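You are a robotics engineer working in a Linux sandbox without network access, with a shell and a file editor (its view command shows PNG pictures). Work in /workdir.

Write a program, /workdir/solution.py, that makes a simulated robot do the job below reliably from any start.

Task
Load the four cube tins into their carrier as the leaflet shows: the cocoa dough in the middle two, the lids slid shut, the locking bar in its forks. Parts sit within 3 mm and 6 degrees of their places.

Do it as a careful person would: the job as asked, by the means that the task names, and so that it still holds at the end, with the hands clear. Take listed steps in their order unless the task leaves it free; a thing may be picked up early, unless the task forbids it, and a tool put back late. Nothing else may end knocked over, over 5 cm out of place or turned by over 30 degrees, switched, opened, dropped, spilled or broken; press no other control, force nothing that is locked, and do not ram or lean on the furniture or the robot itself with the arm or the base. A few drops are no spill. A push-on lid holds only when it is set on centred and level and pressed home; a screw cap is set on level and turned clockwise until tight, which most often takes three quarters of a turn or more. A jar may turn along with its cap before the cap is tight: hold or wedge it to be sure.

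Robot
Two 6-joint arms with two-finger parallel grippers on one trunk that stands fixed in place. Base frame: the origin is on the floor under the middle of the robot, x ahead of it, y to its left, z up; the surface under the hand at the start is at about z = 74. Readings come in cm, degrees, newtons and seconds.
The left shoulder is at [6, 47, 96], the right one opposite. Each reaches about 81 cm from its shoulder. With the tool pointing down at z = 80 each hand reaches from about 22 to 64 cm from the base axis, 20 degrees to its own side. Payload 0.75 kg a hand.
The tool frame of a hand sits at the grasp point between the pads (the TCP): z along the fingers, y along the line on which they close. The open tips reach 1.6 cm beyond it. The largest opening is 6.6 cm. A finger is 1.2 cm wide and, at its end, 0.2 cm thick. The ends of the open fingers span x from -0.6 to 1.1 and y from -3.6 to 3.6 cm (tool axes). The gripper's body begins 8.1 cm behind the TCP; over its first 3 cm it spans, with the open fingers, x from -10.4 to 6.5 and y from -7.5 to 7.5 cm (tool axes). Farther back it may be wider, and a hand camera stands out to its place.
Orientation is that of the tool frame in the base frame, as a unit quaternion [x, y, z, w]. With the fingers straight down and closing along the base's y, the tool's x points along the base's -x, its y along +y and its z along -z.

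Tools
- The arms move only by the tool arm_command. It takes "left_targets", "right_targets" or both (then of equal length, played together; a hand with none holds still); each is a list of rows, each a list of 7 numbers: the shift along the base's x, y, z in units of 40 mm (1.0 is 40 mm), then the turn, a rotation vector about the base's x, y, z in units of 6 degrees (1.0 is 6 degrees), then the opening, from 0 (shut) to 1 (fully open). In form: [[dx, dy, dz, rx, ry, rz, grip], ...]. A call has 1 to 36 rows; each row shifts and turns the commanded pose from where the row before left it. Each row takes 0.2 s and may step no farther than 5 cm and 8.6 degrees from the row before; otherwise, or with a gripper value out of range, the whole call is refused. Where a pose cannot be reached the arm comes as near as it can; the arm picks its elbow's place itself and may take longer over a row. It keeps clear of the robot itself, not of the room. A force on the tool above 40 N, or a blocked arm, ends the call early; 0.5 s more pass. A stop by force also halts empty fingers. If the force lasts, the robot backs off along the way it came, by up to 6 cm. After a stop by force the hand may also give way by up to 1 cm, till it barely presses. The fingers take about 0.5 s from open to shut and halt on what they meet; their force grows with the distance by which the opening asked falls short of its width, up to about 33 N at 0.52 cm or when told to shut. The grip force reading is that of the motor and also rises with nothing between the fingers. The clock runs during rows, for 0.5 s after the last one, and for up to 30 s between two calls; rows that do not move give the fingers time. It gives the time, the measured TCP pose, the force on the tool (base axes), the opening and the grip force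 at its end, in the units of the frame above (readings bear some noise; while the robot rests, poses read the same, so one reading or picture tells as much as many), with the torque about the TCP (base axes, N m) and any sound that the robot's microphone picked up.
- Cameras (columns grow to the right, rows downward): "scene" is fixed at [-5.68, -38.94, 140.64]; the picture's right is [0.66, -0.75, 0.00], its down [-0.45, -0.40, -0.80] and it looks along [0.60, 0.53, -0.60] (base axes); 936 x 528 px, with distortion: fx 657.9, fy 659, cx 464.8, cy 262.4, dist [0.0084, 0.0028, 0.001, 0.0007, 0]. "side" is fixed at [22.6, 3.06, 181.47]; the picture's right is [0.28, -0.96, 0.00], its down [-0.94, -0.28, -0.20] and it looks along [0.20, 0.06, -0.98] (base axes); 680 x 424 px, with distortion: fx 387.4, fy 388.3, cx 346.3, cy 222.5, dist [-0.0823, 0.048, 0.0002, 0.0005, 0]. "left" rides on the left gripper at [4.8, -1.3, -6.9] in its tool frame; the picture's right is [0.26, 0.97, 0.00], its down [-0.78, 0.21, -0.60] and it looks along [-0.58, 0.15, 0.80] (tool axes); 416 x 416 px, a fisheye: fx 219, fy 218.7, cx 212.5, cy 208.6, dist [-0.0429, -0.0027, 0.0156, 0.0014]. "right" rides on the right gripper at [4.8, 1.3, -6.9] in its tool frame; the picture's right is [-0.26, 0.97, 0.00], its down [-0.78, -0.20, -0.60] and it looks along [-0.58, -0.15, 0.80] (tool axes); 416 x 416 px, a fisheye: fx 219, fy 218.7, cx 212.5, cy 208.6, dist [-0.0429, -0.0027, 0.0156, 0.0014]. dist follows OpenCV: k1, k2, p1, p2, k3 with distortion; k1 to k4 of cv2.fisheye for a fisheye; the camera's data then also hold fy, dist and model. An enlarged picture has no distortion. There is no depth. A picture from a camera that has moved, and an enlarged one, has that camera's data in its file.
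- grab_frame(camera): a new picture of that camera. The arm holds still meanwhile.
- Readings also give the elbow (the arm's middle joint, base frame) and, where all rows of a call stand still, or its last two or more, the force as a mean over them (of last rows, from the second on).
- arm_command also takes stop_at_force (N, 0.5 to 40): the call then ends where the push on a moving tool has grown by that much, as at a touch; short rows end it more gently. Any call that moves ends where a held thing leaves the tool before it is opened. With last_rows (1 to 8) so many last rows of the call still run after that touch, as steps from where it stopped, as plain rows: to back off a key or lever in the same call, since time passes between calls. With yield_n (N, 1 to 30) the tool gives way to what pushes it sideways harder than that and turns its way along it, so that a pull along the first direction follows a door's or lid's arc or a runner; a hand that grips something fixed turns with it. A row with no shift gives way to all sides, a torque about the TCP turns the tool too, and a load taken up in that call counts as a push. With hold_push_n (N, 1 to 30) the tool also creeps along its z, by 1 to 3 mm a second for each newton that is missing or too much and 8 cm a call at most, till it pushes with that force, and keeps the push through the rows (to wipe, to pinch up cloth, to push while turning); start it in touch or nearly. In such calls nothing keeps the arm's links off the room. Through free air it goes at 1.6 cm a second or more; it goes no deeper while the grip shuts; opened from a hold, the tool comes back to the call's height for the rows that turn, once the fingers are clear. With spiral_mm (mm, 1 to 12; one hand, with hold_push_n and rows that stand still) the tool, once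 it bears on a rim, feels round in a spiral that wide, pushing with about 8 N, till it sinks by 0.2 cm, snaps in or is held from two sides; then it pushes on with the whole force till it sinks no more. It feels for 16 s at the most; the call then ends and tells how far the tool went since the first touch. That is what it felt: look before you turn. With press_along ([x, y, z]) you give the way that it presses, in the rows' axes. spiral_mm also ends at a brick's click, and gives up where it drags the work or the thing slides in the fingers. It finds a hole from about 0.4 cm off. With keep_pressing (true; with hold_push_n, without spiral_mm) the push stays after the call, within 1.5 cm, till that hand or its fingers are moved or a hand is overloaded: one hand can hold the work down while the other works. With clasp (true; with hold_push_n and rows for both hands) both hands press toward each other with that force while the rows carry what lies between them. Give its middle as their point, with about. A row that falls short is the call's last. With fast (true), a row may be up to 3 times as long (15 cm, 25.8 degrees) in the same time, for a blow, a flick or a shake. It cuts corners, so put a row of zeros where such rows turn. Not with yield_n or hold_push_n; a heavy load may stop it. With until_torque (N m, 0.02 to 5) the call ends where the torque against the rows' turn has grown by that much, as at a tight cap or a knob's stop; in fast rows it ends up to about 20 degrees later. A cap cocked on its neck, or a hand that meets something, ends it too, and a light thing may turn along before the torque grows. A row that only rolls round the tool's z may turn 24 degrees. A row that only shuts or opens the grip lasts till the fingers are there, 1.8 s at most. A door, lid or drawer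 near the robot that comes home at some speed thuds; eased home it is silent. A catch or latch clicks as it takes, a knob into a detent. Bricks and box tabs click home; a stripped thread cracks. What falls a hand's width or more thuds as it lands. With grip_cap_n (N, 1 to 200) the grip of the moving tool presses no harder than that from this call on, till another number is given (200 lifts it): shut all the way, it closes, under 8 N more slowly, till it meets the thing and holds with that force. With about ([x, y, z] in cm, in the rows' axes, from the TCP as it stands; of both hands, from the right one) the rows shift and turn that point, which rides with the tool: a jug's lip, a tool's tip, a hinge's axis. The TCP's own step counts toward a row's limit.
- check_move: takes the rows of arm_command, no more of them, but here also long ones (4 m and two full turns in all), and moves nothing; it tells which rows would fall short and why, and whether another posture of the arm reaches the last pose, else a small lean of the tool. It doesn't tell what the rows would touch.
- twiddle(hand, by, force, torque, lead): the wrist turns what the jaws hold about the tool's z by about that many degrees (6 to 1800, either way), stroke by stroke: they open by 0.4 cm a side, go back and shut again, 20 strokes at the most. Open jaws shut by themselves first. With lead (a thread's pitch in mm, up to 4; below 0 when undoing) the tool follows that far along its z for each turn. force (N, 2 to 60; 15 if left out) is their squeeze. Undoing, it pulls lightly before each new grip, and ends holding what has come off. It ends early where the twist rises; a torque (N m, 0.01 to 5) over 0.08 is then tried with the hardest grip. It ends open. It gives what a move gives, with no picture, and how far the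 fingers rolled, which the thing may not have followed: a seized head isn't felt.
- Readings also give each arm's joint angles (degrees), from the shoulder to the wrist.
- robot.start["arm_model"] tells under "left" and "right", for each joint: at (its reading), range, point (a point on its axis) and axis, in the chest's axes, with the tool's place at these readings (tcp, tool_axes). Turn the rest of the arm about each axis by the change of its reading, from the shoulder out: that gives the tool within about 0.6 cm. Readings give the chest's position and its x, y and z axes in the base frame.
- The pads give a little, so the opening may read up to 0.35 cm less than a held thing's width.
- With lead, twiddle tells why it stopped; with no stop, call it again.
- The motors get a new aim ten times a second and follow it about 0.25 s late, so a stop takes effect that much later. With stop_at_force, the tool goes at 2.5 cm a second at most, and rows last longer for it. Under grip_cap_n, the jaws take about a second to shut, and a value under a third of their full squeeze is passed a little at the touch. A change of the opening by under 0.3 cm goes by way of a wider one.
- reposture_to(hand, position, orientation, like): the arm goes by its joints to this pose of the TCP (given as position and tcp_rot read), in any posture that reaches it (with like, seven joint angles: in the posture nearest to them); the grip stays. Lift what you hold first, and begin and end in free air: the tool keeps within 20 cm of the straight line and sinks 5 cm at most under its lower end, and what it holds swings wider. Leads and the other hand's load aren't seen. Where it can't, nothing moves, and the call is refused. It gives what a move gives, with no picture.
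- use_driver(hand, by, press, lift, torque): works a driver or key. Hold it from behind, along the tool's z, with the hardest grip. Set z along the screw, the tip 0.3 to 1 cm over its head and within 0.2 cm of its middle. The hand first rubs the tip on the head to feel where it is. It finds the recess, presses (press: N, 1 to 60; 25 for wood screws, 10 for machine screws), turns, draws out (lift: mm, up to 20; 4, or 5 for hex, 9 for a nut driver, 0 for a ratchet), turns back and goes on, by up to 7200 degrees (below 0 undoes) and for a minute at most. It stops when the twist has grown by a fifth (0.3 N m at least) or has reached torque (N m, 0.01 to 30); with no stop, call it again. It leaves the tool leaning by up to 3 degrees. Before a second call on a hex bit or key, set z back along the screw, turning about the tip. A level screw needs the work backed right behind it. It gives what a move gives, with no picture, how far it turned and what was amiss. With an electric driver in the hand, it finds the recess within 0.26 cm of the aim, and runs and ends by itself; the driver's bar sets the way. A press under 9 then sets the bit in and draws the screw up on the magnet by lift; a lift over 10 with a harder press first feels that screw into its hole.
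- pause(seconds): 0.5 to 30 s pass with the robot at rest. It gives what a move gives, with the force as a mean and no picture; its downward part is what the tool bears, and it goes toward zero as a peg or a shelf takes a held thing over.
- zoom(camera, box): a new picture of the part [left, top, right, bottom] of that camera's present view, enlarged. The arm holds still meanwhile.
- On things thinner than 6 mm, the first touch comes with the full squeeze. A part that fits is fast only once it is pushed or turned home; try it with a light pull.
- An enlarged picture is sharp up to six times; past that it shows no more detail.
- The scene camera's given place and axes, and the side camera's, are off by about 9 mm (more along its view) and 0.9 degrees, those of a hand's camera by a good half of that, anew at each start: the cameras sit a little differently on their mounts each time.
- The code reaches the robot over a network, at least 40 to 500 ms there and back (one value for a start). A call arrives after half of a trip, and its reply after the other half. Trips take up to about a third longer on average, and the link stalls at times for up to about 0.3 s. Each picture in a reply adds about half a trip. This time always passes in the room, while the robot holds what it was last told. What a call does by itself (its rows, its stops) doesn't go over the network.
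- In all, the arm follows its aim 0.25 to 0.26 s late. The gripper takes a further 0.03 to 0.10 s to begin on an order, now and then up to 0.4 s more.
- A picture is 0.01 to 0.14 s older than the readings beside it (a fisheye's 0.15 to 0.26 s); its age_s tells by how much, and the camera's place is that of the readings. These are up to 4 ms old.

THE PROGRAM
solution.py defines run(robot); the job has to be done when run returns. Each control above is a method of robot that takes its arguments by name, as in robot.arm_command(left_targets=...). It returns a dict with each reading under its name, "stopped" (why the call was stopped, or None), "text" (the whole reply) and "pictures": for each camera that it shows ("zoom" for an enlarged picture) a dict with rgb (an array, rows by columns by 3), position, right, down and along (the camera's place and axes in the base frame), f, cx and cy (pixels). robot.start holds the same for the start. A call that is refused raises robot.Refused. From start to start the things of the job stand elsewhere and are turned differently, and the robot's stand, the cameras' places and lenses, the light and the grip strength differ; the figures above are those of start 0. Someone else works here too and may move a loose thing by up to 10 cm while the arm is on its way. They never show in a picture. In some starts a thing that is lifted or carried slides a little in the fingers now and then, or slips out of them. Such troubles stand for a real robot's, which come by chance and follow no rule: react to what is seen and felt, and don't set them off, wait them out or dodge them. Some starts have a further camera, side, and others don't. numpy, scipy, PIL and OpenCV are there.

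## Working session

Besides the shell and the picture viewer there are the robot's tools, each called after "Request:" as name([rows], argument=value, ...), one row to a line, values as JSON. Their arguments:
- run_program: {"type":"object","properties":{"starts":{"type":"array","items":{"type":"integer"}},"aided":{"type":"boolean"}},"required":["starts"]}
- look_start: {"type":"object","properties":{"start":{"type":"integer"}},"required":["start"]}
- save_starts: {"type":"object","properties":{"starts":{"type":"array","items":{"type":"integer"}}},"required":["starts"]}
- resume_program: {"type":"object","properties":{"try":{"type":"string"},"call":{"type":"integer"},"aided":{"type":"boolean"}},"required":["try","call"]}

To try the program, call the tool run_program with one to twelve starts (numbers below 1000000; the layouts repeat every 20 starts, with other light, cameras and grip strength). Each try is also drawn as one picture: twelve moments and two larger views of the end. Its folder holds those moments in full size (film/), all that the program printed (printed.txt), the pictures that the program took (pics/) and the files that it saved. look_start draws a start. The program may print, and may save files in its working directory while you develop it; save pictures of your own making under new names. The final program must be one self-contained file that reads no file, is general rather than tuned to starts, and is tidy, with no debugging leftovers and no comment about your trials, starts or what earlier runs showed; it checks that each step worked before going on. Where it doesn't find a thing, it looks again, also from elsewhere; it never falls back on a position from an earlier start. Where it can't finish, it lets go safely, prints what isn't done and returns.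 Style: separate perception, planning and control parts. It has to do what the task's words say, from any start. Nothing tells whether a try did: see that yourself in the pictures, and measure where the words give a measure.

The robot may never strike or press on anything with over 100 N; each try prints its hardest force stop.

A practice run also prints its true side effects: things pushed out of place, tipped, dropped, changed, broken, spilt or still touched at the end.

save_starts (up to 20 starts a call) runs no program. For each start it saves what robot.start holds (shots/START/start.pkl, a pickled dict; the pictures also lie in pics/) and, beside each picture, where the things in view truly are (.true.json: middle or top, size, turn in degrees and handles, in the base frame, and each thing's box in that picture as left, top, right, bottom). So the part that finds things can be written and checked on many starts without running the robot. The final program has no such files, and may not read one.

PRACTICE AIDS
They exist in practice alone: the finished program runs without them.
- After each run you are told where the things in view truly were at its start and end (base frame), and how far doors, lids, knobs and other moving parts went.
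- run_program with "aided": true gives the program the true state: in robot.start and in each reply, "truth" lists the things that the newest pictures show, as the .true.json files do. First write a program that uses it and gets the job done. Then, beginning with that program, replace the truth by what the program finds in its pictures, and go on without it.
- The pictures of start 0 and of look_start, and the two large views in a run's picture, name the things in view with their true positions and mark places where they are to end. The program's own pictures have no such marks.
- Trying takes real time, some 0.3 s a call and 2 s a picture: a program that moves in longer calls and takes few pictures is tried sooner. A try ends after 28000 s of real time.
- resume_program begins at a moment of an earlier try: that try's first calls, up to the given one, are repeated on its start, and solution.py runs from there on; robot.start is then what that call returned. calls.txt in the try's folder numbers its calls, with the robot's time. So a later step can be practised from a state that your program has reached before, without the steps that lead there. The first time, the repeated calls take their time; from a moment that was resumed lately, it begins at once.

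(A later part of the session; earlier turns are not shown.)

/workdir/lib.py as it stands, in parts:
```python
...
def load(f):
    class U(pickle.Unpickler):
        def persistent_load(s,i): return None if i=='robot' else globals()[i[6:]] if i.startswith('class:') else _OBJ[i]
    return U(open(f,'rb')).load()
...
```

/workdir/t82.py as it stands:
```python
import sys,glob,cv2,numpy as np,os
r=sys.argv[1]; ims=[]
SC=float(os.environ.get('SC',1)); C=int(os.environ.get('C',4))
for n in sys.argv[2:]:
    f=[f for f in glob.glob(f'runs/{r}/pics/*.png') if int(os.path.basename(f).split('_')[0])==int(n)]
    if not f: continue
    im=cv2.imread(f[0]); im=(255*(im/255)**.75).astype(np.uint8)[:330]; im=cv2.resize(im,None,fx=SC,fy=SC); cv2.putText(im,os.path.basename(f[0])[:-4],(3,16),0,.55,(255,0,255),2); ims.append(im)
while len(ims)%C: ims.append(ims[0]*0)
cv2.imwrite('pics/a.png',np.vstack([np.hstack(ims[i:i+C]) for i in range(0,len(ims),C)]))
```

View /workdir/runs/059_start4105/film.png

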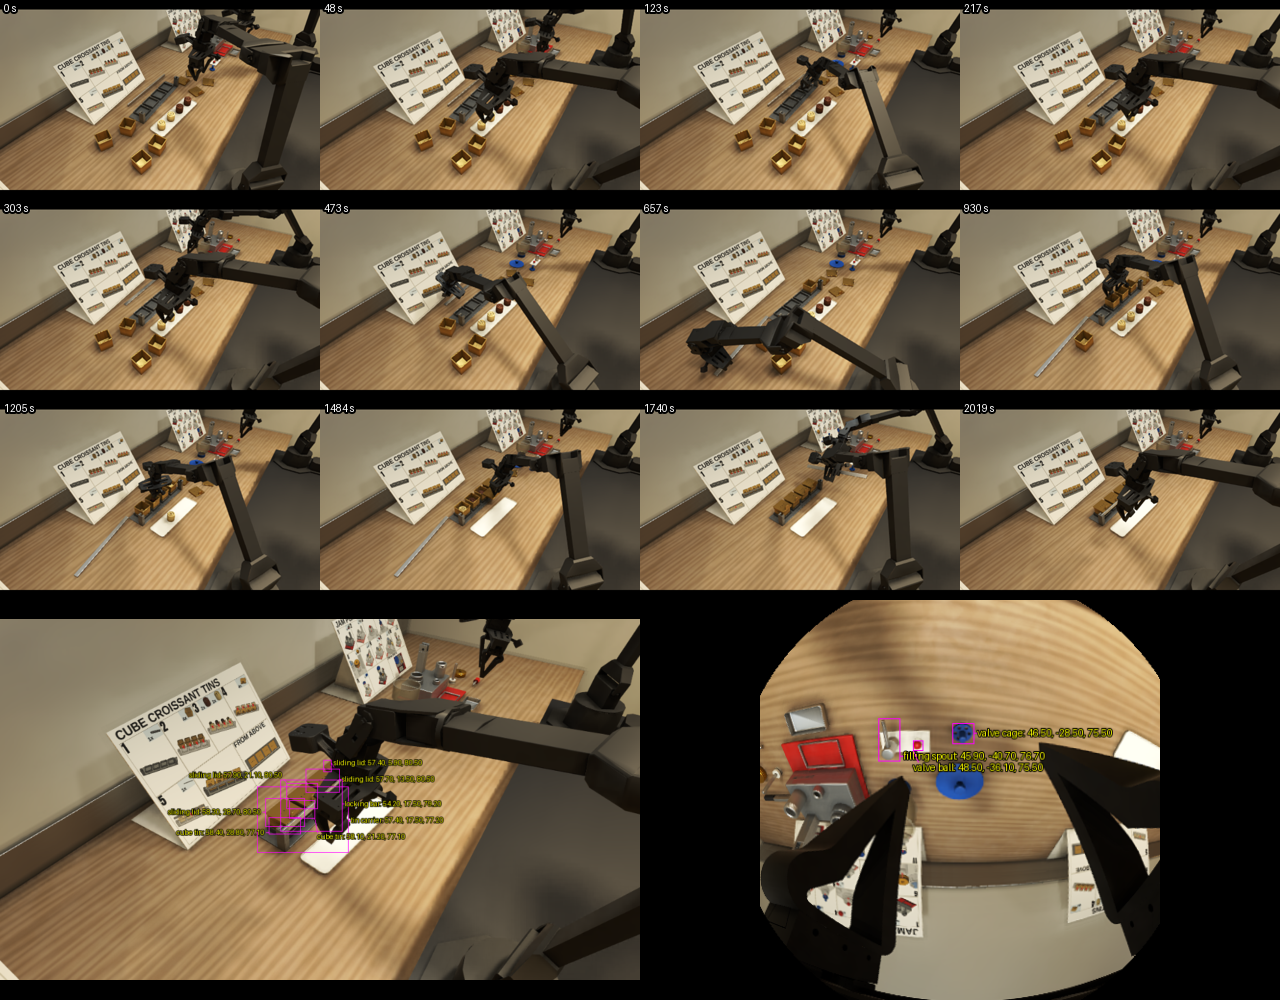

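Request:
run_program(starts=[4110,4111,4112,4113,4114,4115,4116,4117,4118,4119,4125,4128])

```text
start 4110: the program ran to its end; ended at 1399 s after 713 calls; force stops 0; side effects: none; picture: runs/060_start4110/film.png
truly, at the start (base frame, cm): tin carrier middle [60.3, 17.3, 77.2], turned -83.0 degrees; cube tin middle [39.6, 37.8, 76.7], turned -88.0 degrees; frozen plain dough roll middle [43.3, 27.7, 76.4], turned -104.0 degrees; sliding lid middle [48.4, -5.6, 75.4], turned -89.0 degrees; cube tin middle [48.2, 38.6, 76.7], turned -85.0 degrees; frozen cocoa dough roll middle [40.0, 14.1, 76.4], turned -34.0 degrees; sliding lid middle [46.6, -17.0, 75.4], turned -117.0 degrees; cube tin middle [63.4, 40.8, 76.7], turned -103.0 degrees; frozen cocoa dough roll middle [38.4, 7.3, 76.4], turned 36.0 degrees; sliding lid middle [56.7, -5.6, 75.4], turned -91.0 degrees; cube tin middle [69.7, 49.7, 76.7], turned -100.0 degrees; frozen plain dough roll middle [41.7, 20.9, 76.4], turned 106.0 degrees; sliding lid middle [57.6, -14.7, 75.4], turned -74.0 degrees; locking bar middle [70.3, 15.2, 74.8], turned -90.0 degrees; valve cage middle [46.5, -28.5, 75.5], turned -90.0 degrees; dough tray middle [40.8, 17.5, 74.4], turned -104.0 degrees
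truly, at the end (base frame, cm): tin carrier middle [58.3, 18.0, 77.2], turned -89.0 degrees; cube tin middle [58.9, 14.2, 77.1], turned -90.0 degrees; frozen plain dough roll middle [58.9, 6.4, 76.7], turned -106.0 degrees; sliding lid middle [58.9, 6.5, 80.5], turned -89.0 degrees; cube tin middle [58.8, 21.8, 77.1], turned -89.0 degrees; frozen cocoa dough roll middle [59.0, 14.2, 76.7], turned -61.0 degrees; sliding lid middle [58.7, 21.7, 80.5], turned -89.0 degrees; cube tin middle [59.0, 6.6, 77.1], turned -89.0 degrees; frozen cocoa dough roll middle [58.8, 21.9, 76.7], turned 12.0 degrees; sliding lid middle [58.8, 14.1, 80.5], turned -90.0 degrees; cube tin middle [58.8, 29.4, 77.1], turned -89.0 degrees; frozen plain dough roll middle [58.8, 29.4, 76.7], turned 82.0 degrees; sliding lid middle [58.7, 29.3, 80.5], turned -89.0 degrees; locking bar middle [55.1, 18.0, 79.2], turned -89.0 degrees; valve cage middle [46.5, -28.5, 75.5], turned -90.0 degrees; filling spout middle [45.9, -40.7, 76.7], turned -90.0 degrees
Done: the tins are filled, shut and locked in their carrier.

start 4111: the program ran to its end; ended at 1392 s after 890 calls; force stops 0; side effects: none; picture: runs/060_start4111/film.png
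truly, at the start (base frame, cm): tin carrier middle [56.6, 17.2, 77.2], turned -88.0 degrees; cube tin middle [39.9, 36.1, 76.7], turned -83.0 degrees; frozen plain dough roll middle [41.3, 25.8, 76.4], turned -80.0 degrees; sliding lid middle [41.7, -5.8, 75.4], turned -97.0 degrees; cube tin middle [48.2, 48.9, 76.7], turned -95.0 degrees; frozen cocoa dough roll middle [43.7, 12.0, 76.4], turned -10.0 degrees; sliding lid middle [40.7, -16.5, 75.4], turned -104.0 degrees; cube tin middle [51.2, 39.5, 76.7], turned -93.0 degrees; frozen cocoa dough roll middle [44.9, 5.1, 76.4], turned 60.0 degrees; sliding lid middle [59.9, -5.8, 75.4], turned -87.0 degrees; cube tin middle [69.0, 46.3, 76.7], turned -112.0 degrees; frozen plain dough roll middle [42.5, 18.9, 76.4], turned 130.0 degrees; sliding lid middle [68.3, -14.7, 75.4], turned -80.0 degrees; locking bar middle [67.4, 12.6, 74.8], turned -92.0 degrees; dough tray middle [43.1, 15.5, 74.4], turned -80.0 degrees; valve cage middle [46.5, -28.5, 75.5], turned -90.0 degrees
truly, at the end (base frame, cm): tin carrier middle [56.7, 17.2, 77.2], turned -88.0 degrees; cube tin middle [57.7, 5.8, 77.1], turned -88.0 degrees; frozen plain dough roll middle [57.8, 5.6, 76.7], turned -133.0 degrees; sliding lid middle [57.6, 5.7, 80.5], turned -88.0 degrees; cube tin middle [57.4, 13.4, 77.1], turned -88.0 degrees; frozen cocoa dough roll middle [57.5, 13.3, 76.7], turned -33.0 degrees; sliding lid middle [57.3, 13.3, 80.5], turned -88.0 degrees; cube tin middle [57.2, 21.0, 77.1], turned -88.0 degrees; frozen cocoa dough roll middle [57.2, 21.0, 76.7], turned 37.0 degrees; sliding lid middle [57.1, 21.0, 80.5], turned -87.0 degrees; cube tin middle [57.0, 28.5, 77.1], turned -88.0 degrees; frozen plain dough roll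 middle [56.9, 28.6, 76.7], turned 107.0 degrees; sliding lid middle [56.9, 28.5, 80.5], turned -88.0 degrees; locking bar middle [53.6, 17.1, 79.2], turned -88.0 degrees; valve cage middle [46.5, -28.5, 75.5], turned -90.0 degrees; filling spout middle [45.9, -40.7, 76.7], turned -90.0 degrees
Setback: stopped in row 7 (left hand): the held thing left the tool; the commanded pose is now the measured one.
Setback: the plain roll slipped out of the fingers.
Done: the tins are filled, shut and locked in their carrier.

start 4112: the program ran to its end; ended at 1015 s after 578 calls; force stops 0; side effects: none; picture: runs/060_start4112/film.png
truly, at the start (base frame, cm): tin carrier middle [59.6, 16.8, 77.2], turned -91.0 degrees; cube tin middle [43.5, 40.2, 76.7], turned -82.0 degrees; frozen plain dough roll middle [45.2, 29.9, 76.4], turned -105.0 degrees; sliding lid middle [38.5, -1.6, 75.4], turned -98.0 degrees; cube tin middle [45.7, 53.0, 76.7], turned -126.0 degrees; frozen cocoa dough roll middle [41.6, 16.4, 76.4], turned -35.0 degrees; sliding lid middle [45.8, -12.3, 75.4], turned -116.0 degrees; cube tin middle [52.4, 40.6, 76.7], turned -97.0 degrees; frozen cocoa dough roll middle [39.8, 9.6, 76.4], turned 35.0 degrees; sliding lid middle [60.7, -6.2, 75.4], turned -78.0 degrees; cube tin middle [56.3, 53.9, 76.7], turned -72.0 degrees; frozen plain dough roll middle [43.4, 23.1, 76.4], turned 105.0 degrees; sliding lid middle [57.6, -16.7, 75.4], turned -62.0 degrees; locking bar middle [70.0, 22.9, 74.8], turned -89.0 degrees; dough tray middle [42.5, 19.8, 74.4], turned -105.0 degrees; valve cage middle [46.5, -28.5, 75.5], turned -90.0 degrees
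truly, at the end (base frame, cm): tin carrier middle [59.0, 17.4, 77.2], turned -94.0 degrees; cube tin middle [59.3, 13.5, 77.1], turned -94.0 degrees; frozen plain dough roll middle [58.7, 5.8, 76.7], turned -111.0 degrees; sliding lid middle [58.6, 5.9, 80.5], turned -94.0 degrees; cube tin middle [58.7, 6.0, 77.1], turned -94.0 degrees; frozen cocoa dough roll middle [59.2, 13.6, 76.7], turned -65.0 degrees; sliding lid middle [59.2, 13.5, 80.5], turned -95.0 degrees; cube tin middle [59.8, 21.2, 77.1], turned -94.0 degrees; frozen cocoa dough roll middle [59.7, 21.3, 76.7], turned 6.0 degrees; sliding lid middle [59.7, 21.2, 80.5], turned -95.0 degrees; cube tin middle [60.4, 28.8, 77.1], turned -94.0 degrees; frozen plain dough roll middle [60.3, 28.9, 76.7], turned 75.0 degrees; sliding lid middle [60.3, 28.8, 80.5], turned -94.0 degrees; locking bar middle [55.8, 17.6, 79.2], turned -94.0 degrees; valve cage middle [46.5, -28.5, 75.5], turned -90.0 degrees; filling spout middle [45.9, -40.7, 76.7], turned -90.0 degrees
Done: the tins are filled, shut and locked in their carrier.

start 4113: the program ran to its end; ended at 1308 s after 703 calls; force stops 0; side effects: none; picture: runs/060_start4113/film.png
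truly, at the start (base frame, cm): tin carrier middle [62.0, 17.1, 77.2], turned -88.0 degrees; cube tin middle [44.6, 38.0, 76.7], turned -63.0 degrees; frozen plain dough roll middle [44.1, 26.2, 76.4], turned -97.0 degrees; sliding lid middle [39.5, -5.9, 75.4], turned -103.0 degrees; cube tin middle [45.6, 48.3, 76.7], turned -74.0 degrees; frozen cocoa dough roll middle [42.4, 12.3, 76.4], turned -27.0 degrees; sliding lid middle [40.4, -15.0, 75.4], turned -92.0 degrees; cube tin middle [64.5, 40.5, 76.7], turned -79.0 degrees; frozen cocoa dough roll middle [41.5, 5.3, 76.4], turned 43.0 degrees; sliding lid middle [51.4, -5.7, 75.4], turned -84.0 degrees; cube tin middle [57.0, 51.4, 76.7], turned -114.0 degrees; frozen plain dough roll middle [43.3, 19.2, 76.4], turned 113.0 degrees; sliding lid middle [66.8, -10.0, 75.4], turned -67.0 degrees; locking bar middle [70.1, 17.5, 74.8], turned -87.0 degrees; valve cage middle [46.5, -28.5, 75.5], turned -90.0 degrees; valve ball middle [48.5, -36.1, 75.5], turned -90.0 degrees
truly, at the end (base frame, cm): tin carrier middle [59.6, 18.2, 77.2], turned -96.0 degrees; cube tin middle [59.0, 6.8, 77.1], turned -96.0 degrees; frozen plain dough roll middle [58.9, 6.8, 76.7], turned -139.0 degrees; sliding lid middle [58.9, 6.8, 80.5], turned -96.0 degrees; cube tin middle [59.8, 14.3, 77.1], turned -96.0 degrees; frozen cocoa dough roll middle [59.8, 14.3, 76.7], turned -59.0 degrees; sliding lid middle [60.4, 21.9, 80.5], turned -94.0 degrees; cube tin middle [61.3, 29.5, 77.1], turned -96.0 degrees; frozen cocoa dough roll middle [60.7, 22.0, 76.7], turned 12.0 degrees; sliding lid middle [59.7, 14.3, 80.5], turned -96.0 degrees; cube tin middle [60.5, 21.9, 77.1], turned -96.0 degrees; frozen plain dough roll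 middle [61.2, 29.5, 76.7], turned 81.0 degrees; sliding lid middle [61.2, 29.6, 80.5], turned -96.0 degrees; locking bar middle [56.4, 18.6, 79.2], turned -96.0 degrees; valve cage middle [46.5, -28.5, 75.5], turned -90.0 degrees; filling spout middle [45.9, -40.7, 76.7], turned -90.0 degrees
Setback: stopped in row 9 (left hand): the held thing left the tool; the commanded pose is now the measured one.
Setback: the plain roll slipped out of the fingers.
Done: the tins are filled, shut and locked in their carrier.

start 4114: the program ran to its end; ended at 1886 s after 965 calls; force stops 0; side effects: none; picture: runs/060_start4114/film.png
truly, at the start (base frame, cm): tin carrier middle [62.6, 17.1, 77.2], turned -87.0 degrees; cube tin middle [40.6, 40.1, 76.7], turned -73.0 degrees; frozen plain dough roll middle [37.2, 29.3, 76.4], turned -74.0 degrees; sliding lid middle [47.7, -2.3, 75.4], turned -96.0 degrees; cube tin middle [47.6, 54.0, 76.7], turned -79.0 degrees; frozen cocoa dough roll middle [41.1, 15.8, 76.4], turned -4.0 degrees; sliding lid middle [38.0, -9.2, 75.4], turned -118.0 degrees; cube tin middle [58.4, 39.7, 76.7], turned -84.0 degrees; frozen cocoa dough roll middle [43.1, 9.1, 76.4], turned 66.0 degrees; sliding lid middle [59.4, -5.8, 75.4], turned -81.0 degrees; cube tin middle [59.7, 51.8, 76.7], turned -84.0 degrees; frozen plain dough roll middle [39.2, 22.5, 76.4], turned 136.0 degrees; sliding lid middle [49.8, -11.0, 75.4], turned -91.0 degrees; locking bar middle [70.4, 22.5, 74.8], turned -90.0 degrees; dough tray middle [40.1, 19.2, 74.4], turned -74.0 degrees; valve cage middle [46.5, -28.5, 75.5], turned -90.0 degrees
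truly, at the end (base frame, cm): tin carrier middle [60.0, 17.7, 77.2], turned -97.0 degrees; cube tin middle [59.3, 6.2, 77.1], turned -96.0 degrees; frozen plain dough roll middle [59.4, 6.2, 76.7], turned -122.0 degrees; sliding lid middle [60.0, 13.7, 80.5], turned -97.0 degrees; cube tin middle [60.1, 13.8, 77.1], turned -97.0 degrees; frozen cocoa dough roll middle [60.1, 13.8, 76.7], turned -42.0 degrees; sliding lid middle [59.1, 6.2, 80.5], turned -96.0 degrees; cube tin middle [61.9, 28.9, 77.1], turned 173.0 degrees; frozen cocoa dough roll middle [60.9, 21.4, 76.7], turned 31.0 degrees; sliding lid middle [61.7, 28.9, 80.5], turned -97.0 degrees; cube tin middle [61.0, 21.4, 77.1], turned -97.0 degrees; frozen plain dough roll middle [61.8, 28.9, 76.7], turned 104.0 degrees; sliding lid middle [60.8, 21.4, 80.5], turned -97.0 degrees; locking bar middle [56.8, 18.0, 79.2], turned -96.0 degrees; valve cage middle [46.5, -28.5, 75.5], turned -90.0 degrees; filling spout middle [45.9, -40.7, 76.7], turned -90.0 degrees
Setback: stopped in row 14 (left hand): the held thing left the tool; the commanded pose is now the measured one.
Setback: the cocoa roll slipped out of the fingers.
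Done: the tins are filled, shut and locked in their carrier.

start 4115: the program ran to its end; ended at 1045 s after 577 calls; force stops 0; side effects: none; picture: runs/060_start4115/film.png
truly, at the start (base frame, cm): tin carrier middle [56.3, 17.4, 77.2], turned -85.0 degrees; cube tin middle [42.8, 36.2, 76.7], turned -80.0 degrees; frozen plain dough roll middle [42.4, 25.0, 76.4], turned -102.0 degrees; sliding lid middle [43.3, -6.9, 75.4], turned -96.0 degrees; cube tin middle [47.7, 52.1, 76.7], turned -124.0 degrees; frozen cocoa dough roll middle [39.4, 11.3, 76.4], turned -32.0 degrees; sliding lid middle [40.5, -17.1, 75.4], turned -121.0 degrees; cube tin middle [65.6, 43.6, 76.7], turned -70.0 degrees; frozen cocoa dough roll middle [37.9, 4.5, 76.4], turned 38.0 degrees; sliding lid middle [55.9, -6.8, 75.4], turned -88.0 degrees; cube tin middle [58.6, 52.9, 76.7], turned -64.0 degrees; frozen plain dough roll middle [40.9, 18.1, 76.4], turned 108.0 degrees; sliding lid middle [54.8, -15.6, 75.4], turned -95.0 degrees; locking bar middle [67.1, 12.6, 74.8], turned -84.0 degrees; dough tray middle [40.1, 14.7, 74.4], turned -102.0 degrees; valve cage middle [46.5, -28.5, 75.5], turned -90.0 degrees
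truly, at the end (base frame, cm): tin carrier middle [56.6, 17.3, 77.2], turned -85.0 degrees; cube tin middle [58.1, 6.0, 77.1], turned -85.0 degrees; frozen plain dough roll middle [58.1, 5.9, 76.7], turned -122.0 degrees; sliding lid middle [57.9, 6.0, 80.5], turned -85.0 degrees; cube tin middle [57.4, 13.6, 77.1], turned -84.0 degrees; sliding lid middle [57.3, 13.5, 80.5], turned -84.0 degrees; cube tin middle [56.2, 28.7, 77.1], turned -85.0 degrees; frozen cocoa dough roll middle [56.9, 21.2, 76.7], turned 17.0 degrees; sliding lid middle [56.7, 21.1, 80.5], turned -83.0 degrees; cube tin middle [56.8, 21.1, 77.1], turned -85.0 degrees; frozen plain dough roll middle [56.2, 28.6, 76.7], turned 87.0 degrees; sliding lid middle [56.1, 28.7, 80.5], turned -85.0 degrees; locking bar middle [53.3, 17.1, 79.2], turned -85.0 degrees; valve cage middle [46.5, -28.5, 75.5], turned -90.0 degrees; filling spout middle [45.9, -40.7, 76.7], turned -90.0 degrees; valve ball middle [48.5, -36.1, 75.5], turned -90.0 degrees
Not done. All parts went in, but 1 of the lids or their tins no longer sit right.

start 4116: the program ran to its end; ended at 1252 s after 613 calls; force stops 0; side effects: none; picture: runs/060_start4116/film.png
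truly, at the start (base frame, cm): tin carrier middle [56.7, 16.8, 77.2], turned -90.0 degrees; cube tin middle [47.4, 38.2, 76.7], turned -83.0 degrees; frozen plain dough roll middle [38.5, 24.1, 76.4], turned -71.0 degrees; sliding lid middle [45.2, -7.3, 75.4], turned -89.0 degrees; cube tin middle [43.6, 50.1, 76.7], turned -114.0 degrees; frozen cocoa dough roll middle [43.0, 10.9, 76.4], turned -1.0 degrees; sliding lid middle [35.2, -11.9, 75.4], turned -103.0 degrees; cube tin middle [65.6, 44.9, 76.7], turned -93.0 degrees; frozen cocoa dough roll middle [45.2, 4.2, 76.4], turned 69.0 degrees; sliding lid middle [55.8, -6.6, 75.4], turned -100.0 degrees; cube tin middle [55.1, 53.1, 76.7], turned -82.0 degrees; frozen plain dough roll middle [40.7, 17.5, 76.4], turned 139.0 degrees; sliding lid middle [66.1, -15.0, 75.4], turned -82.0 degrees; locking bar middle [64.3, 9.5, 74.8], turned -88.0 degrees; valve cage middle [46.5, -28.5, 75.5], turned -90.0 degrees; valve ball middle [48.5, -36.1, 75.5], turned -90.0 degrees
truly, at the end (base frame, cm): tin carrier middle [57.0, 16.7, 77.2], turned -90.0 degrees; cube tin middle [57.6, 12.9, 77.1], turned -90.0 degrees; frozen plain dough roll middle [57.4, 5.3, 76.7], turned -96.0 degrees; sliding lid middle [57.4, 12.8, 80.5], turned -91.0 degrees; cube tin middle [57.5, 5.3, 77.1], turned -90.0 degrees; frozen cocoa dough roll middle [57.5, 12.9, 76.7], turned -28.0 degrees; sliding lid middle [57.4, 5.2, 80.5], turned -90.0 degrees; cube tin middle [57.6, 28.1, 77.1], turned -90.0 degrees; frozen cocoa dough roll middle [57.5, 20.6, 76.7], turned 44.0 degrees; sliding lid middle [57.4, 20.5, 80.5], turned -91.0 degrees; cube tin middle [57.6, 20.5, 77.1], turned -90.0 degrees; frozen plain dough roll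 middle [57.4, 28.2, 76.7], turned 112.0 degrees; sliding lid middle [57.5, 28.1, 80.5], turned -90.0 degrees; locking bar middle [53.8, 16.7, 79.2], turned -90.0 degrees; valve cage middle [46.5, -28.5, 75.5], turned -90.0 degrees; filling spout middle [45.9, -40.7, 76.7], turned -90.0 degrees
Done: the tins are filled, shut and locked in their carrier.

start 4117: the program ran to its end; ended at 1685 s after 813 calls; force stops 0; side effects: none; picture: runs/060_start4117/film.png
truly, at the start (base frame, cm): tin carrier middle [61.1, 16.8, 77.2], turned -91.0 degrees; cube tin middle [40.2, 37.5, 76.7], turned -97.0 degrees; frozen plain dough roll middle [44.9, 25.0, 76.4], turned -106.0 degrees; sliding lid middle [43.2, -5.6, 75.4], turned -81.0 degrees; cube tin middle [44.3, 51.8, 76.7], turned -68.0 degrees; frozen cocoa dough roll middle [41.1, 11.5, 76.4], turned -36.0 degrees; sliding lid middle [45.6, -18.2, 75.4], turned -105.0 degrees; cube tin middle [64.8, 40.2, 76.7], turned -90.0 degrees; frozen cocoa dough roll middle [39.2, 4.8, 76.4], turned 34.0 degrees; sliding lid middle [63.2, -5.6, 75.4], turned -90.0 degrees; cube tin middle [62.0, 48.8, 76.7], turned -84.0 degrees; frozen plain dough roll middle [43.0, 18.3, 76.4], turned 104.0 degrees; sliding lid middle [67.3, -18.5, 75.4], turned -92.0 degrees; locking bar middle [71.3, 26.2, 74.8], turned -89.0 degrees; feed cup middle [25.0, 89.0, 76.5], turned -90.0 degrees; spray gun body middle [38.5, 103.5, 78.6], turned -90.0 degrees
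truly, at the end (base frame, cm): tin carrier middle [59.6, 17.7, 77.2], turned -96.0 degrees; cube tin middle [59.7, 13.9, 77.1], turned -97.0 degrees; frozen plain dough roll middle [58.8, 6.3, 76.7], turned -113.0 degrees; sliding lid middle [58.8, 6.3, 80.5], turned -96.0 degrees; cube tin middle [60.5, 21.4, 77.1], turned -95.0 degrees; frozen cocoa dough roll middle [59.8, 13.9, 76.7], turned -69.0 degrees; sliding lid middle [59.7, 13.9, 80.5], turned -97.0 degrees; cube tin middle [61.4, 28.9, 77.1], turned -96.0 degrees; frozen cocoa dough roll middle [60.4, 21.5, 76.7], turned 4.0 degrees; sliding lid middle [60.4, 21.4, 80.5], turned -95.0 degrees; cube tin middle [58.9, 6.3, 77.1], turned -96.0 degrees; frozen plain dough roll middle [61.2, 29.1, 76.7], turned 75.0 degrees; sliding lid middle [61.2, 28.9, 80.5], turned -96.0 degrees; locking bar middle [56.4, 18.1, 79.2], turned -96.0 degrees; valve cage middle [46.5, -28.5, 75.5], turned -90.0 degrees; filling spout middle [45.9, -40.7, 76.7], turned -90.0 degrees
Setback: the tin is not where it was.
Setback: the lid does not run on its tin's rim.
Done: the tins are filled, shut and locked in their carrier.

start 4118: the program ran to its end; ended at 938 s after 553 calls; force stops 0; side effects: none; picture: runs/060_start4118/film.png
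truly, at the start (base frame, cm): tin carrier middle [56.4, 17.2, 77.2], turned -95.0 degrees; cube tin middle [41.2, 38.0, 76.7], turned -68.0 degrees; frozen plain dough roll middle [40.3, 25.2, 76.4], turned -92.0 degrees; sliding lid middle [41.2, -6.3, 75.4], turned -90.0 degrees; cube tin middle [39.7, 50.7, 76.7], turned -122.0 degrees; frozen cocoa dough roll middle [39.9, 11.2, 76.4], turned -22.0 degrees; sliding lid middle [47.2, -17.6, 75.4], turned -85.0 degrees; cube tin middle [65.1, 44.1, 76.7], turned -113.0 degrees; frozen cocoa dough roll middle [39.8, 4.2, 76.4], turned 48.0 degrees; sliding lid middle [54.0, -6.6, 75.4], turned -84.0 degrees; cube tin middle [54.6, 44.2, 76.7], turned -105.0 degrees; frozen plain dough roll middle [40.1, 18.2, 76.4], turned 118.0 degrees; sliding lid middle [59.1, -17.1, 75.4], turned -97.0 degrees; locking bar middle [67.2, 12.5, 74.8], turned -88.0 degrees; dough tray middle [40.0, 14.7, 74.4], turned -92.0 degrees; valve cage middle [46.5, -28.5, 75.5], turned -90.0 degrees
truly, at the end (base frame, cm): tin carrier middle [56.6, 17.1, 77.2], turned -95.0 degrees; cube tin middle [56.9, 13.2, 77.1], turned -95.0 degrees; frozen plain dough roll middle [56.1, 5.6, 76.7], turned -122.0 degrees; sliding lid middle [56.1, 5.7, 80.5], turned -95.0 degrees; cube tin middle [56.2, 5.7, 77.1], turned -95.0 degrees; frozen cocoa dough roll middle [56.8, 13.2, 76.7], turned -53.0 degrees; sliding lid middle [57.4, 20.8, 80.5], turned -94.0 degrees; cube tin middle [58.2, 28.5, 77.1], turned -95.0 degrees; frozen cocoa dough roll middle [57.6, 20.8, 76.7], turned 19.0 degrees; sliding lid middle [56.8, 13.2, 80.5], turned -95.0 degrees; cube tin middle [57.6, 20.8, 77.1], turned -95.0 degrees; frozen plain dough roll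 middle [58.2, 28.6, 76.7], turned 87.0 degrees; sliding lid middle [58.1, 28.5, 80.5], turned -96.0 degrees; locking bar middle [53.4, 17.5, 79.2], turned -95.0 degrees; valve cage middle [46.5, -28.5, 75.5], turned -90.0 degrees; filling spout middle [45.9, -40.7, 76.7], turned -90.0 degrees
Done: the tins are filled, shut and locked in their carrier.

start 4119: the program ran to its end; ended at 1305 s after 659 calls; force stops 0; side effects: none; picture: runs/060_start4119/film.png
truly, at the start (base frame, cm): tin carrier middle [61.1, 16.7, 77.2], turned -91.0 degrees; cube tin middle [45.2, 38.5, 76.7], turned -78.0 degrees; frozen plain dough roll middle [46.0, 27.7, 76.4], turned -79.0 degrees; sliding lid middle [42.7, -4.5, 75.4], turned -104.0 degrees; cube tin middle [35.3, 38.6, 76.7], turned -71.0 degrees; frozen cocoa dough roll middle [48.7, 13.9, 76.4], turned -9.0 degrees; sliding lid middle [46.4, -16.5, 75.4], turned -100.0 degrees; cube tin middle [58.3, 39.1, 76.7], turned -87.0 degrees; frozen cocoa dough roll middle [50.0, 7.0, 76.4], turned 61.0 degrees; sliding lid middle [58.2, -6.2, 75.4], turned -92.0 degrees; cube tin middle [56.7, 51.5, 76.7], turned -81.0 degrees; frozen plain dough roll middle [47.3, 20.8, 76.4], turned 131.0 degrees; sliding lid middle [61.6, -17.4, 75.4], turned -97.0 degrees; locking bar middle [69.7, 14.4, 74.8], turned -93.0 degrees; dough tray middle [48.0, 17.4, 74.4], turned -79.0 degrees; valve cage middle [46.5, -28.5, 75.5], turned -90.0 degrees
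truly, at the end (base frame, cm): tin carrier middle [60.3, 17.4, 77.2], turned -90.0 degrees; cube tin middle [60.9, 13.5, 77.1], turned -90.0 degrees; frozen plain dough roll middle [60.8, 5.9, 76.7], turned -81.0 degrees; sliding lid middle [60.7, 5.9, 80.5], turned -90.0 degrees; cube tin middle [60.8, 5.9, 77.1], turned 0.0 degrees; frozen cocoa dough roll middle [60.9, 13.4, 76.7], turned -35.0 degrees; sliding lid middle [60.6, 21.2, 80.5], turned -89.0 degrees; cube tin middle [60.9, 28.7, 77.1], turned 180.0 degrees; frozen cocoa dough roll middle [60.8, 21.1, 76.7], turned 35.0 degrees; sliding lid middle [60.8, 13.5, 80.5], turned -90.0 degrees; cube tin middle [60.9, 21.2, 77.1], turned -90.0 degrees; frozen plain dough roll middle [60.8, 28.7, 76.7], turned 106.0 degrees; sliding lid middle [60.8, 28.7, 80.5], turned -90.0 degrees; locking bar middle [57.1, 17.4, 79.2], turned -90.0 degrees; valve cage middle [46.5, -28.5, 75.5], turned -90.0 degrees; filling spout middle [45.9, -40.7, 76.7], turned -90.0 degrees
Done: the tins are filled, shut and locked in their carrier.

start 4125: the program ran to its end; ended at 1703 s after 850 calls; force stops 0; side effects: none; picture: runs/060_start4125/film.png
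truly, at the start (base frame, cm): tin carrier middle [59.2, 16.5, 77.2], turned -88.0 degrees; cube tin middle [41.3, 41.2, 76.7], turned -85.0 degrees; frozen plain dough roll middle [45.9, 31.0, 76.4], turned -95.0 degrees; sliding lid middle [44.7, -1.8, 75.4], turned -110.0 degrees; cube tin middle [41.8, 50.7, 76.7], turned -101.0 degrees; frozen cocoa dough roll middle [44.7, 17.0, 76.4], turned -25.0 degrees; sliding lid middle [42.9, -13.9, 75.4], turned -69.0 degrees; cube tin middle [57.2, 40.7, 76.7], turned -74.0 degrees; frozen cocoa dough roll middle [44.1, 10.1, 76.4], turned 45.0 degrees; sliding lid middle [55.8, -6.4, 75.4], turned -91.0 degrees; cube tin middle [60.5, 51.6, 76.7], turned -115.0 degrees; frozen plain dough roll middle [45.3, 24.0, 76.4], turned 115.0 degrees; sliding lid middle [55.3, -16.6, 75.4], turned -59.0 degrees; locking bar middle [67.8, 12.0, 74.8], turned -90.0 degrees; dough tray middle [45.0, 20.5, 74.4], turned -95.0 degrees; valve cage middle [46.5, -28.5, 75.5], turned -90.0 degrees
truly, at the end (base frame, cm): tin carrier middle [57.3, 17.3, 77.2], turned -92.0 degrees; cube tin middle [57.8, 13.4, 77.1], turned -92.0 degrees; frozen plain dough roll middle [57.4, 5.7, 76.7], turned -97.0 degrees; sliding lid middle [57.4, 5.7, 80.5], turned -93.0 degrees; cube tin middle [58.1, 21.1, 77.1], turned -92.0 degrees; frozen cocoa dough roll middle [57.7, 13.4, 76.7], turned -53.0 degrees; sliding lid middle [57.6, 13.3, 80.5], turned -92.0 degrees; cube tin middle [58.4, 28.6, 77.1], turned -92.0 degrees; frozen cocoa dough roll middle [58.1, 21.1, 76.7], turned 17.0 degrees; sliding lid middle [57.8, 21.0, 80.5], turned -93.0 degrees; cube tin middle [57.5, 5.8, 77.1], turned -93.0 degrees; frozen plain dough roll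 middle [58.4, 28.6, 76.7], turned 88.0 degrees; sliding lid middle [58.3, 28.5, 80.5], turned -92.0 degrees; locking bar middle [54.2, 17.3, 79.2], turned -92.0 degrees; valve cage middle [46.5, -28.5, 75.5], turned -90.0 degrees; filling spout middle [45.9, -40.7, 76.7], turned -90.0 degrees
Setback: the tin is not where it was.
Setback: stopped in row 11 (left hand): the held thing left the tool; the commanded pose is now the measured one.
Setback: the bar slipped out of the fingers.
Setback: the bar does not go into its forks.
Done: the tins are filled, shut and locked in their carrier.

start 4128: the program ran to its end; ended at 1306 s after 668 calls; force stops 0; side effects: none; picture: runs/060_start4128/film.png
truly, at the start (base frame, cm): tin carrier middle [62.1, 16.4, 77.2], turned -89.0 degrees; cube tin middle [44.4, 40.4, 76.7], turned -82.0 degrees; frozen plain dough roll middle [44.8, 26.6, 76.4], turned -105.0 degrees; sliding lid middle [41.7, -5.4, 75.4], turned -98.0 degrees; cube tin middle [40.2, 51.0, 76.7], turned -118.0 degrees; frozen cocoa dough roll middle [41.2, 13.1, 76.4], turned -35.0 degrees; sliding lid middle [38.3, -15.2, 75.4], turned -66.0 degrees; cube tin middle [59.0, 40.8, 76.7], turned -73.0 degrees; frozen cocoa dough roll middle [39.5, 6.3, 76.4], turned 35.0 degrees; sliding lid middle [66.1, -9.6, 75.4], turned -75.0 degrees; cube tin middle [56.1, 50.0, 76.7], turned -108.0 degrees; frozen plain dough roll middle [43.0, 19.8, 76.4], turned 105.0 degrees; sliding lid middle [57.3, -10.3, 75.4], turned -89.0 degrees; locking bar middle [69.3, 13.2, 74.8], turned -89.0 degrees; dough tray middle [42.1, 16.5, 74.4], turned -105.0 degrees; valve cage middle [46.5, -28.5, 75.5], turned -90.0 degrees
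truly, at the end (base frame, cm): tin carrier middle [53.6, 16.0, 77.2], turned -97.0 degrees; cube tin middle [53.7, 12.1, 77.1], turned -97.0 degrees; frozen plain dough roll middle [52.9, 4.5, 76.7], turned -136.0 degrees; sliding lid middle [52.7, 4.5, 80.5], turned -96.0 degrees; cube tin middle [52.9, 4.6, 77.1], turned -97.0 degrees; sliding lid middle [53.6, 12.1, 80.5], turned -97.0 degrees; cube tin middle [55.5, 27.3, 77.1], turned -97.0 degrees; frozen cocoa dough roll middle [54.6, 19.7, 76.7], turned 3.0 degrees; sliding lid middle [55.4, 27.2, 80.5], turned -97.0 degrees; cube tin middle [54.6, 19.7, 77.1], turned -97.0 degrees; frozen plain dough roll middle [55.5, 27.2, 76.7], turned 73.0 degrees; sliding lid middle [54.4, 19.7, 80.5], turned -97.0 degrees; locking bar middle [50.5, 16.3, 79.2], turned -97.0 degrees; valve cage middle [46.5, -28.5, 75.5], turned -90.0 degrees; filling spout middle [45.9, -40.7, 76.7], turned -90.0 degrees; valve ball middle [48.5, -36.1, 75.5], turned -90.0 degrees
Setback: the fingers did not close on the lid.
Done: the tins are filled, shut and locked in their carrier.
```

```bash
cd /workdir && export OMP_NUM_THREADS=1 OPENBLAS_NUM_THREADS=1; python3 - <<'E'
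import json,glob,re,numpy as np
t=json.load(open('shots/4105/pics/000_scene.true.json')); 
print(type(t), list(t)[:5] if isinstance(t,dict) else '')
t=t if isinstance(t,list) else next(v for v in t.values() if isinstance(v,list))
for n in ('cube tin','sliding lid','frozen plain dough roll'): print(next(x for x in t if x['name']==n))
R=[]
for f in sorted(glob.glob('runs/05[139]*/log.txt')):
    k=None
    for l in open(f):
        if '== close_tin' in l: k=int(l.split('close_tin')[1].split()[0])-8
        if 'CONFIRM lid' in l and 'true' in l:
            v=[float(x) for x in re.findall(r'-?\d+\.\d+',l)]
            if len(v)>=9: R.append([k,v[0],v[1],v[6],v[7]])
R=np.array(R); np.set_printoptions(precision=2,suppress=True)
for k in range(4):
    r=R[R[:,0]==k]; print(k,len(r),r.mean(0)[1:],r.std(0)[1:],r.min(0)[1:])
print(np.corrcoef(R[:,1],R[:,3])[0,1]); print(R[R[:,3]<-0.17])
E
ls runs/060_start4115/pics | grep png | sort -n | tail -4; SC=1.6 C=2 python3 t82.py 060_start4115 $(ls runs/060_start4115/pics | grep png | sort -n | tail -2 | cut -d_ -f1)
```

```text
<class 'dict'> ['time_s', 'things']
{'name': 'cube tin', 'centre': [41.3, 41.2, 76.7], 'size': [5.9, 5.9, 5.4], 'yaw': -85.0, 'tilt': 0, 'foot_top_z': [74.0, 79.4], 'box': [432, 363, 488, 430]}
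{'name': 'sliding lid', 'centre': [44.7, -1.8, 75.4], 'size': [6.6, 6.3, 2.7], 'yaw': -110.0, 'tilt': 0, 'foot_top_z': [74.0, 76.7], 'box': [550, 224, 599, 257]}
{'name': 'frozen plain dough roll', 'centre': [45.9, 31.0, 76.4], 'size': [3.7, 3.7, 4.0], 'yaw': -95.0, 'tilt': 0, 'foot_top_z': [74.4, 78.4], 'box': [460, 322, 485, 355]}
0 24 [ 0.05 -0.09 -0.12 -0.03] [0.05 0.07 0.04 0.06] [-0.08 -0.18 -0.21 -0.12]
1 23 [ 0.04 -0.1  -0.13 -0.05] [0.05 0.05 0.05 0.05] [-0.05 -0.17 -0.2  -0.11]
2 23 [ 0.06 -0.01 -0.11 -0.04] [0.06 0.05 0.05 0.05] [-0.06 -0.12 -0.3  -0.11]
3 23 [ 0.09 -0.03 -0.1  -0.06] [0.05 0.05 0.02 0.06] [ 0.01 -0.08 -0.19 -0.11]
0.26316829676756487
[[ 1.   -0.01 -0.03 -0.2  -0.  ]
 [ 1.    0.06 -0.04 -0.2  -0.01]
 [ 2.   -0.06  0.06 -0.3  -0.01]
 [ 1.   -0.04 -0.12 -0.19 -0.11]
 [ 1.    0.01 -0.03 -0.2  -0.01]
 [ 0.   -0.01 -0.11 -0.19 -0.12]
 [ 0.    0.01  0.02 -0.21  0.09]
 [ 3.    0.17 -0.04 -0.19 -0.11]
 [ 0.    0.1  -0.12 -0.19 -0.12]
 [ 1.    0.07 -0.05 -0.2  -0.02]
 [ 0.    0.01 -0.11 -0.2  -0.  ]
 [ 1.    0.09 -0.08 -0.2  -0.  ]
 [ 0.   -0.08  0.1  -0.2  -0.02]
 [ 1.   -0.01 -0.14 -0.2  -0.02]
 [ 2.    0.15 -0.04 -0.2  -0.02]
 [ 1.    0.07 -0.17 -0.2  -0.02]]
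609_right.png
611_right.png
614_right.png
616_right.png
```

View /workdir/pics/a.png

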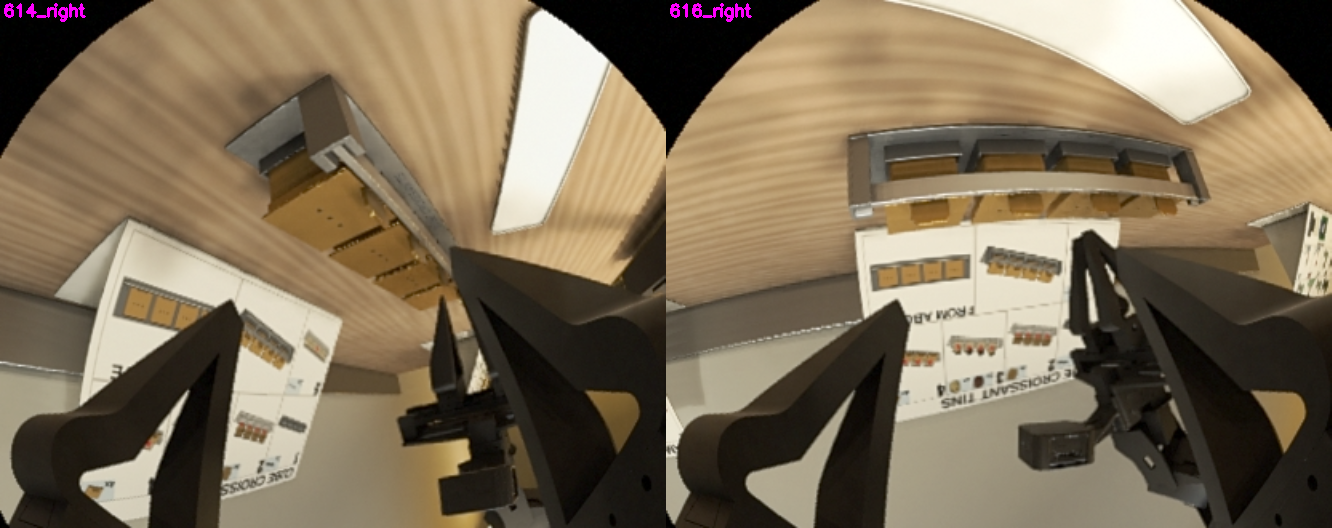

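```bash
cd /workdir && cat > solution.py <<'E'
import numpy as np
def run(robot):
    for cam in ("side","scene"):
        try: r=robot.grab_frame(camera=cam)
        except Exception: continue
        for tin in [t for t in r["truth"] if t["name"]=="cube tin"]:
            p=r["pictures"][cam]; q=np.array([p["right"],p["down"],p["along"]])@(np.array(tin["centre"])-p["position"])
            u,v=p["f"]*q[0]/q[2]+p["cx"],p["f"]*q[1]/q[2]+p["cy"]; h=p["f"]*6/q[2]
            z=robot.zoom(camera=cam,box=[int(u-h),int(v-h),int(u+h),int(v+h)]); p=z["pictures"]["zoom"]
            near=[t for t in z["truth"] if np.hypot(*(np.array(t["centre"])-tin["centre"])[:2])<1.5]
            def at(t):
                b=t["box"]; d=np.array([(b[0]+b[2])/2-p["cx"],(b[1]+b[3])/2-p["cy"],p["f"]])@np.array([p["right"],p["down"],p["along"]])
                return (p["position"]+d*({"cube tin":77.06}.get(t["name"],76.66)-p["position"][2])/d[2])[:2]
            t0=[t for t in near if t["name"]=="cube tin"]
            print(cam,tin["centre"],[(t["name"][7:12],t["centre"],t["tilt"],np.round(at(t)-at(t0[0]),2).tolist() if t0 and "box" in t else None) for t in near if "roll" in t["name"]])
E
for s in 4115 4117 4128; do wc -l < runs/060_start$s/calls.txt; done
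```

```text
577
813
668
```

Request:
resume_program(try="060_start4117", call=813, aided=true)

```text
start 4117: the program ran to its end; ended at 1690 s after 10 calls; force stops 0; side effects: none; picture: runs/061_start4117/film.png
truly, at the start (base frame, cm): tin carrier middle [61.1, 16.8, 77.2], turned -91.0 degrees; cube tin middle [40.2, 37.5, 76.7], turned -97.0 degrees; frozen plain dough roll middle [44.9, 25.0, 76.4], turned -106.0 degrees; sliding lid middle [43.2, -5.6, 75.4], turned -81.0 degrees; cube tin middle [44.3, 51.8, 76.7], turned -68.0 degrees; frozen cocoa dough roll middle [41.1, 11.5, 76.4], turned -36.0 degrees; sliding lid middle [45.6, -18.2, 75.4], turned -105.0 degrees; cube tin middle [64.8, 40.2, 76.7], turned -90.0 degrees; frozen cocoa dough roll middle [39.2, 4.8, 76.4], turned 34.0 degrees; sliding lid middle [63.2, -5.6, 75.4], turned -90.0 degrees; cube tin middle [62.0, 48.8, 76.7], turned -84.0 degrees; frozen plain dough roll middle [43.0, 18.3, 76.4], turned 104.0 degrees; sliding lid middle [67.3, -18.5, 75.4], turned -92.0 degrees; locking bar middle [71.3, 26.2, 74.8], turned -89.0 degrees; feed cup middle [25.0, 89.0, 76.5], turned -90.0 degrees; spray gun body middle [38.5, 103.5, 78.6], turned -90.0 degrees
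truly, at the end (base frame, cm): tin carrier middle [59.6, 17.7, 77.2], turned -96.0 degrees; cube tin middle [59.7, 13.9, 77.1], turned -97.0 degrees; frozen plain dough roll middle [58.8, 6.3, 76.7], turned -113.0 degrees; sliding lid middle [58.8, 6.3, 80.5], turned -96.0 degrees; cube tin middle [60.5, 21.4, 77.1], turned -95.0 degrees; sliding lid middle [59.7, 13.9, 80.5], turned -97.0 degrees; cube tin middle [61.4, 28.9, 77.1], turned -96.0 degrees; sliding lid middle [60.4, 21.4, 80.5], turned -95.0 degrees; cube tin middle [58.9, 6.3, 77.1], turned -96.0 degrees; frozen plain dough roll middle [61.2, 29.1, 76.7], turned 75.0 degrees; sliding lid middle [61.2, 28.9, 80.5], turned -96.0 degrees; locking bar middle [56.4, 18.1, 79.2], turned -96.0 degrees; valve cage middle [46.5, -28.5, 75.5], turned -90.0 degrees; filling spout middle [45.9, -40.7, 76.7], turned -90.0 degrees; valve ball middle [48.5, -36.1, 75.5], turned -90.0 degrees; jam hopper middle [60.0, -41.0, 79.2], turned -90.0 degrees
side [59.7, 13.9, 77.1] [('cocoa', [59.8, 13.9, 76.7], 0, None)]
side [60.5, 21.4, 77.1] [('cocoa', [60.4, 21.5, 76.7], 0, None)]
side [61.4, 28.9, 77.1] [('plain', [61.2, 29.1, 76.7], 0, None)]
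side [58.9, 6.3, 77.1] [('plain', [58.8, 6.3, 76.7], 0, None)]
scene [59.7, 13.9, 77.1] [('cocoa', [59.8, 13.9, 76.7], 0, None)]
scene [60.5, 21.4, 77.1] [('cocoa', [60.4, 21.5, 76.7], 0, None)]
scene [61.4, 28.9, 77.1] [('plain', [61.2, 29.1, 76.7], 0, None)]
scene [58.9, 6.3, 77.1] [('plain', [58.8, 6.3, 76.7], 0, None)]
```

Request:
resume_program(try="060_start4115", call=577, aided=true)

```text
start 4115: the program ran to its end; ended at 1048 s after 10 calls; force stops 0; side effects: none; picture: runs/062_start4115/film.png
truly, at the start (base frame, cm): tin carrier middle [56.3, 17.4, 77.2], turned -85.0 degrees; cube tin middle [42.8, 36.2, 76.7], turned -80.0 degrees; frozen plain dough roll middle [42.4, 25.0, 76.4], turned -102.0 degrees; sliding lid middle [43.3, -6.9, 75.4], turned -96.0 degrees; cube tin middle [47.7, 52.1, 76.7], turned -124.0 degrees; frozen cocoa dough roll middle [39.4, 11.3, 76.4], turned -32.0 degrees; sliding lid middle [40.5, -17.1, 75.4], turned -121.0 degrees; cube tin middle [65.6, 43.6, 76.7], turned -70.0 degrees; frozen cocoa dough roll middle [37.9, 4.5, 76.4], turned 38.0 degrees; sliding lid middle [55.9, -6.8, 75.4], turned -88.0 degrees; cube tin middle [58.6, 52.9, 76.7], turned -64.0 degrees; frozen plain dough roll middle [40.9, 18.1, 76.4], turned 108.0 degrees; sliding lid middle [54.8, -15.6, 75.4], turned -95.0 degrees; locking bar middle [67.1, 12.6, 74.8], turned -84.0 degrees; dough tray middle [40.1, 14.7, 74.4], turned -102.0 degrees; valve cage middle [46.5, -28.5, 75.5], turned -90.0 degrees
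truly, at the end (base frame, cm): tin carrier middle [56.6, 17.3, 77.2], turned -85.0 degrees; cube tin middle [58.1, 6.0, 77.1], turned -85.0 degrees; frozen plain dough roll middle [58.1, 5.9, 76.7], turned -122.0 degrees; sliding lid middle [57.9, 6.0, 80.5], turned -85.0 degrees; cube tin middle [57.4, 13.6, 77.1], turned -84.0 degrees; frozen cocoa dough roll middle [57.4, 13.7, 76.7], turned -51.0 degrees; sliding lid middle [57.3, 13.5, 80.5], turned -84.0 degrees; cube tin middle [56.2, 28.7, 77.1], turned -85.0 degrees; frozen cocoa dough roll middle [56.9, 21.2, 76.7], turned 17.0 degrees; sliding lid middle [56.7, 21.1, 80.5], turned -83.0 degrees; cube tin middle [56.8, 21.1, 77.1], turned -85.0 degrees; frozen plain dough roll middle [56.2, 28.6, 76.7], turned 87.0 degrees; sliding lid middle [56.1, 28.7, 80.5], turned -85.0 degrees; locking bar middle [53.3, 17.1, 79.2], turned -85.0 degrees; valve cage middle [46.5, -28.5, 75.5], turned -90.0 degrees; filling spout middle [45.9, -40.7, 76.7], turned -90.0 degrees
side [58.1, 6.0, 77.1] [('plain', [58.1, 5.9, 76.7], 0, None)]
side [57.4, 13.6, 77.1] [('cocoa', [57.4, 13.7, 76.7], 0, None)]
side [56.2, 28.7, 77.1] [('plain', [56.2, 28.6, 76.7], 0, None)]
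side [56.8, 21.1, 77.1] [('cocoa', [56.9, 21.2, 76.7], 0, None)]
scene [58.1, 6.0, 77.1] [('plain', [58.1, 5.9, 76.7], 0, None)]
scene [57.4, 13.6, 77.1] [('cocoa', [57.4, 13.7, 76.7], 0, None)]
scene [56.2, 28.7, 77.1] [('plain', [56.2, 28.6, 76.7], 0, None)]
scene [56.8, 21.1, 77.1] [('cocoa', [56.9, 21.2, 76.7], 0, None)]
```

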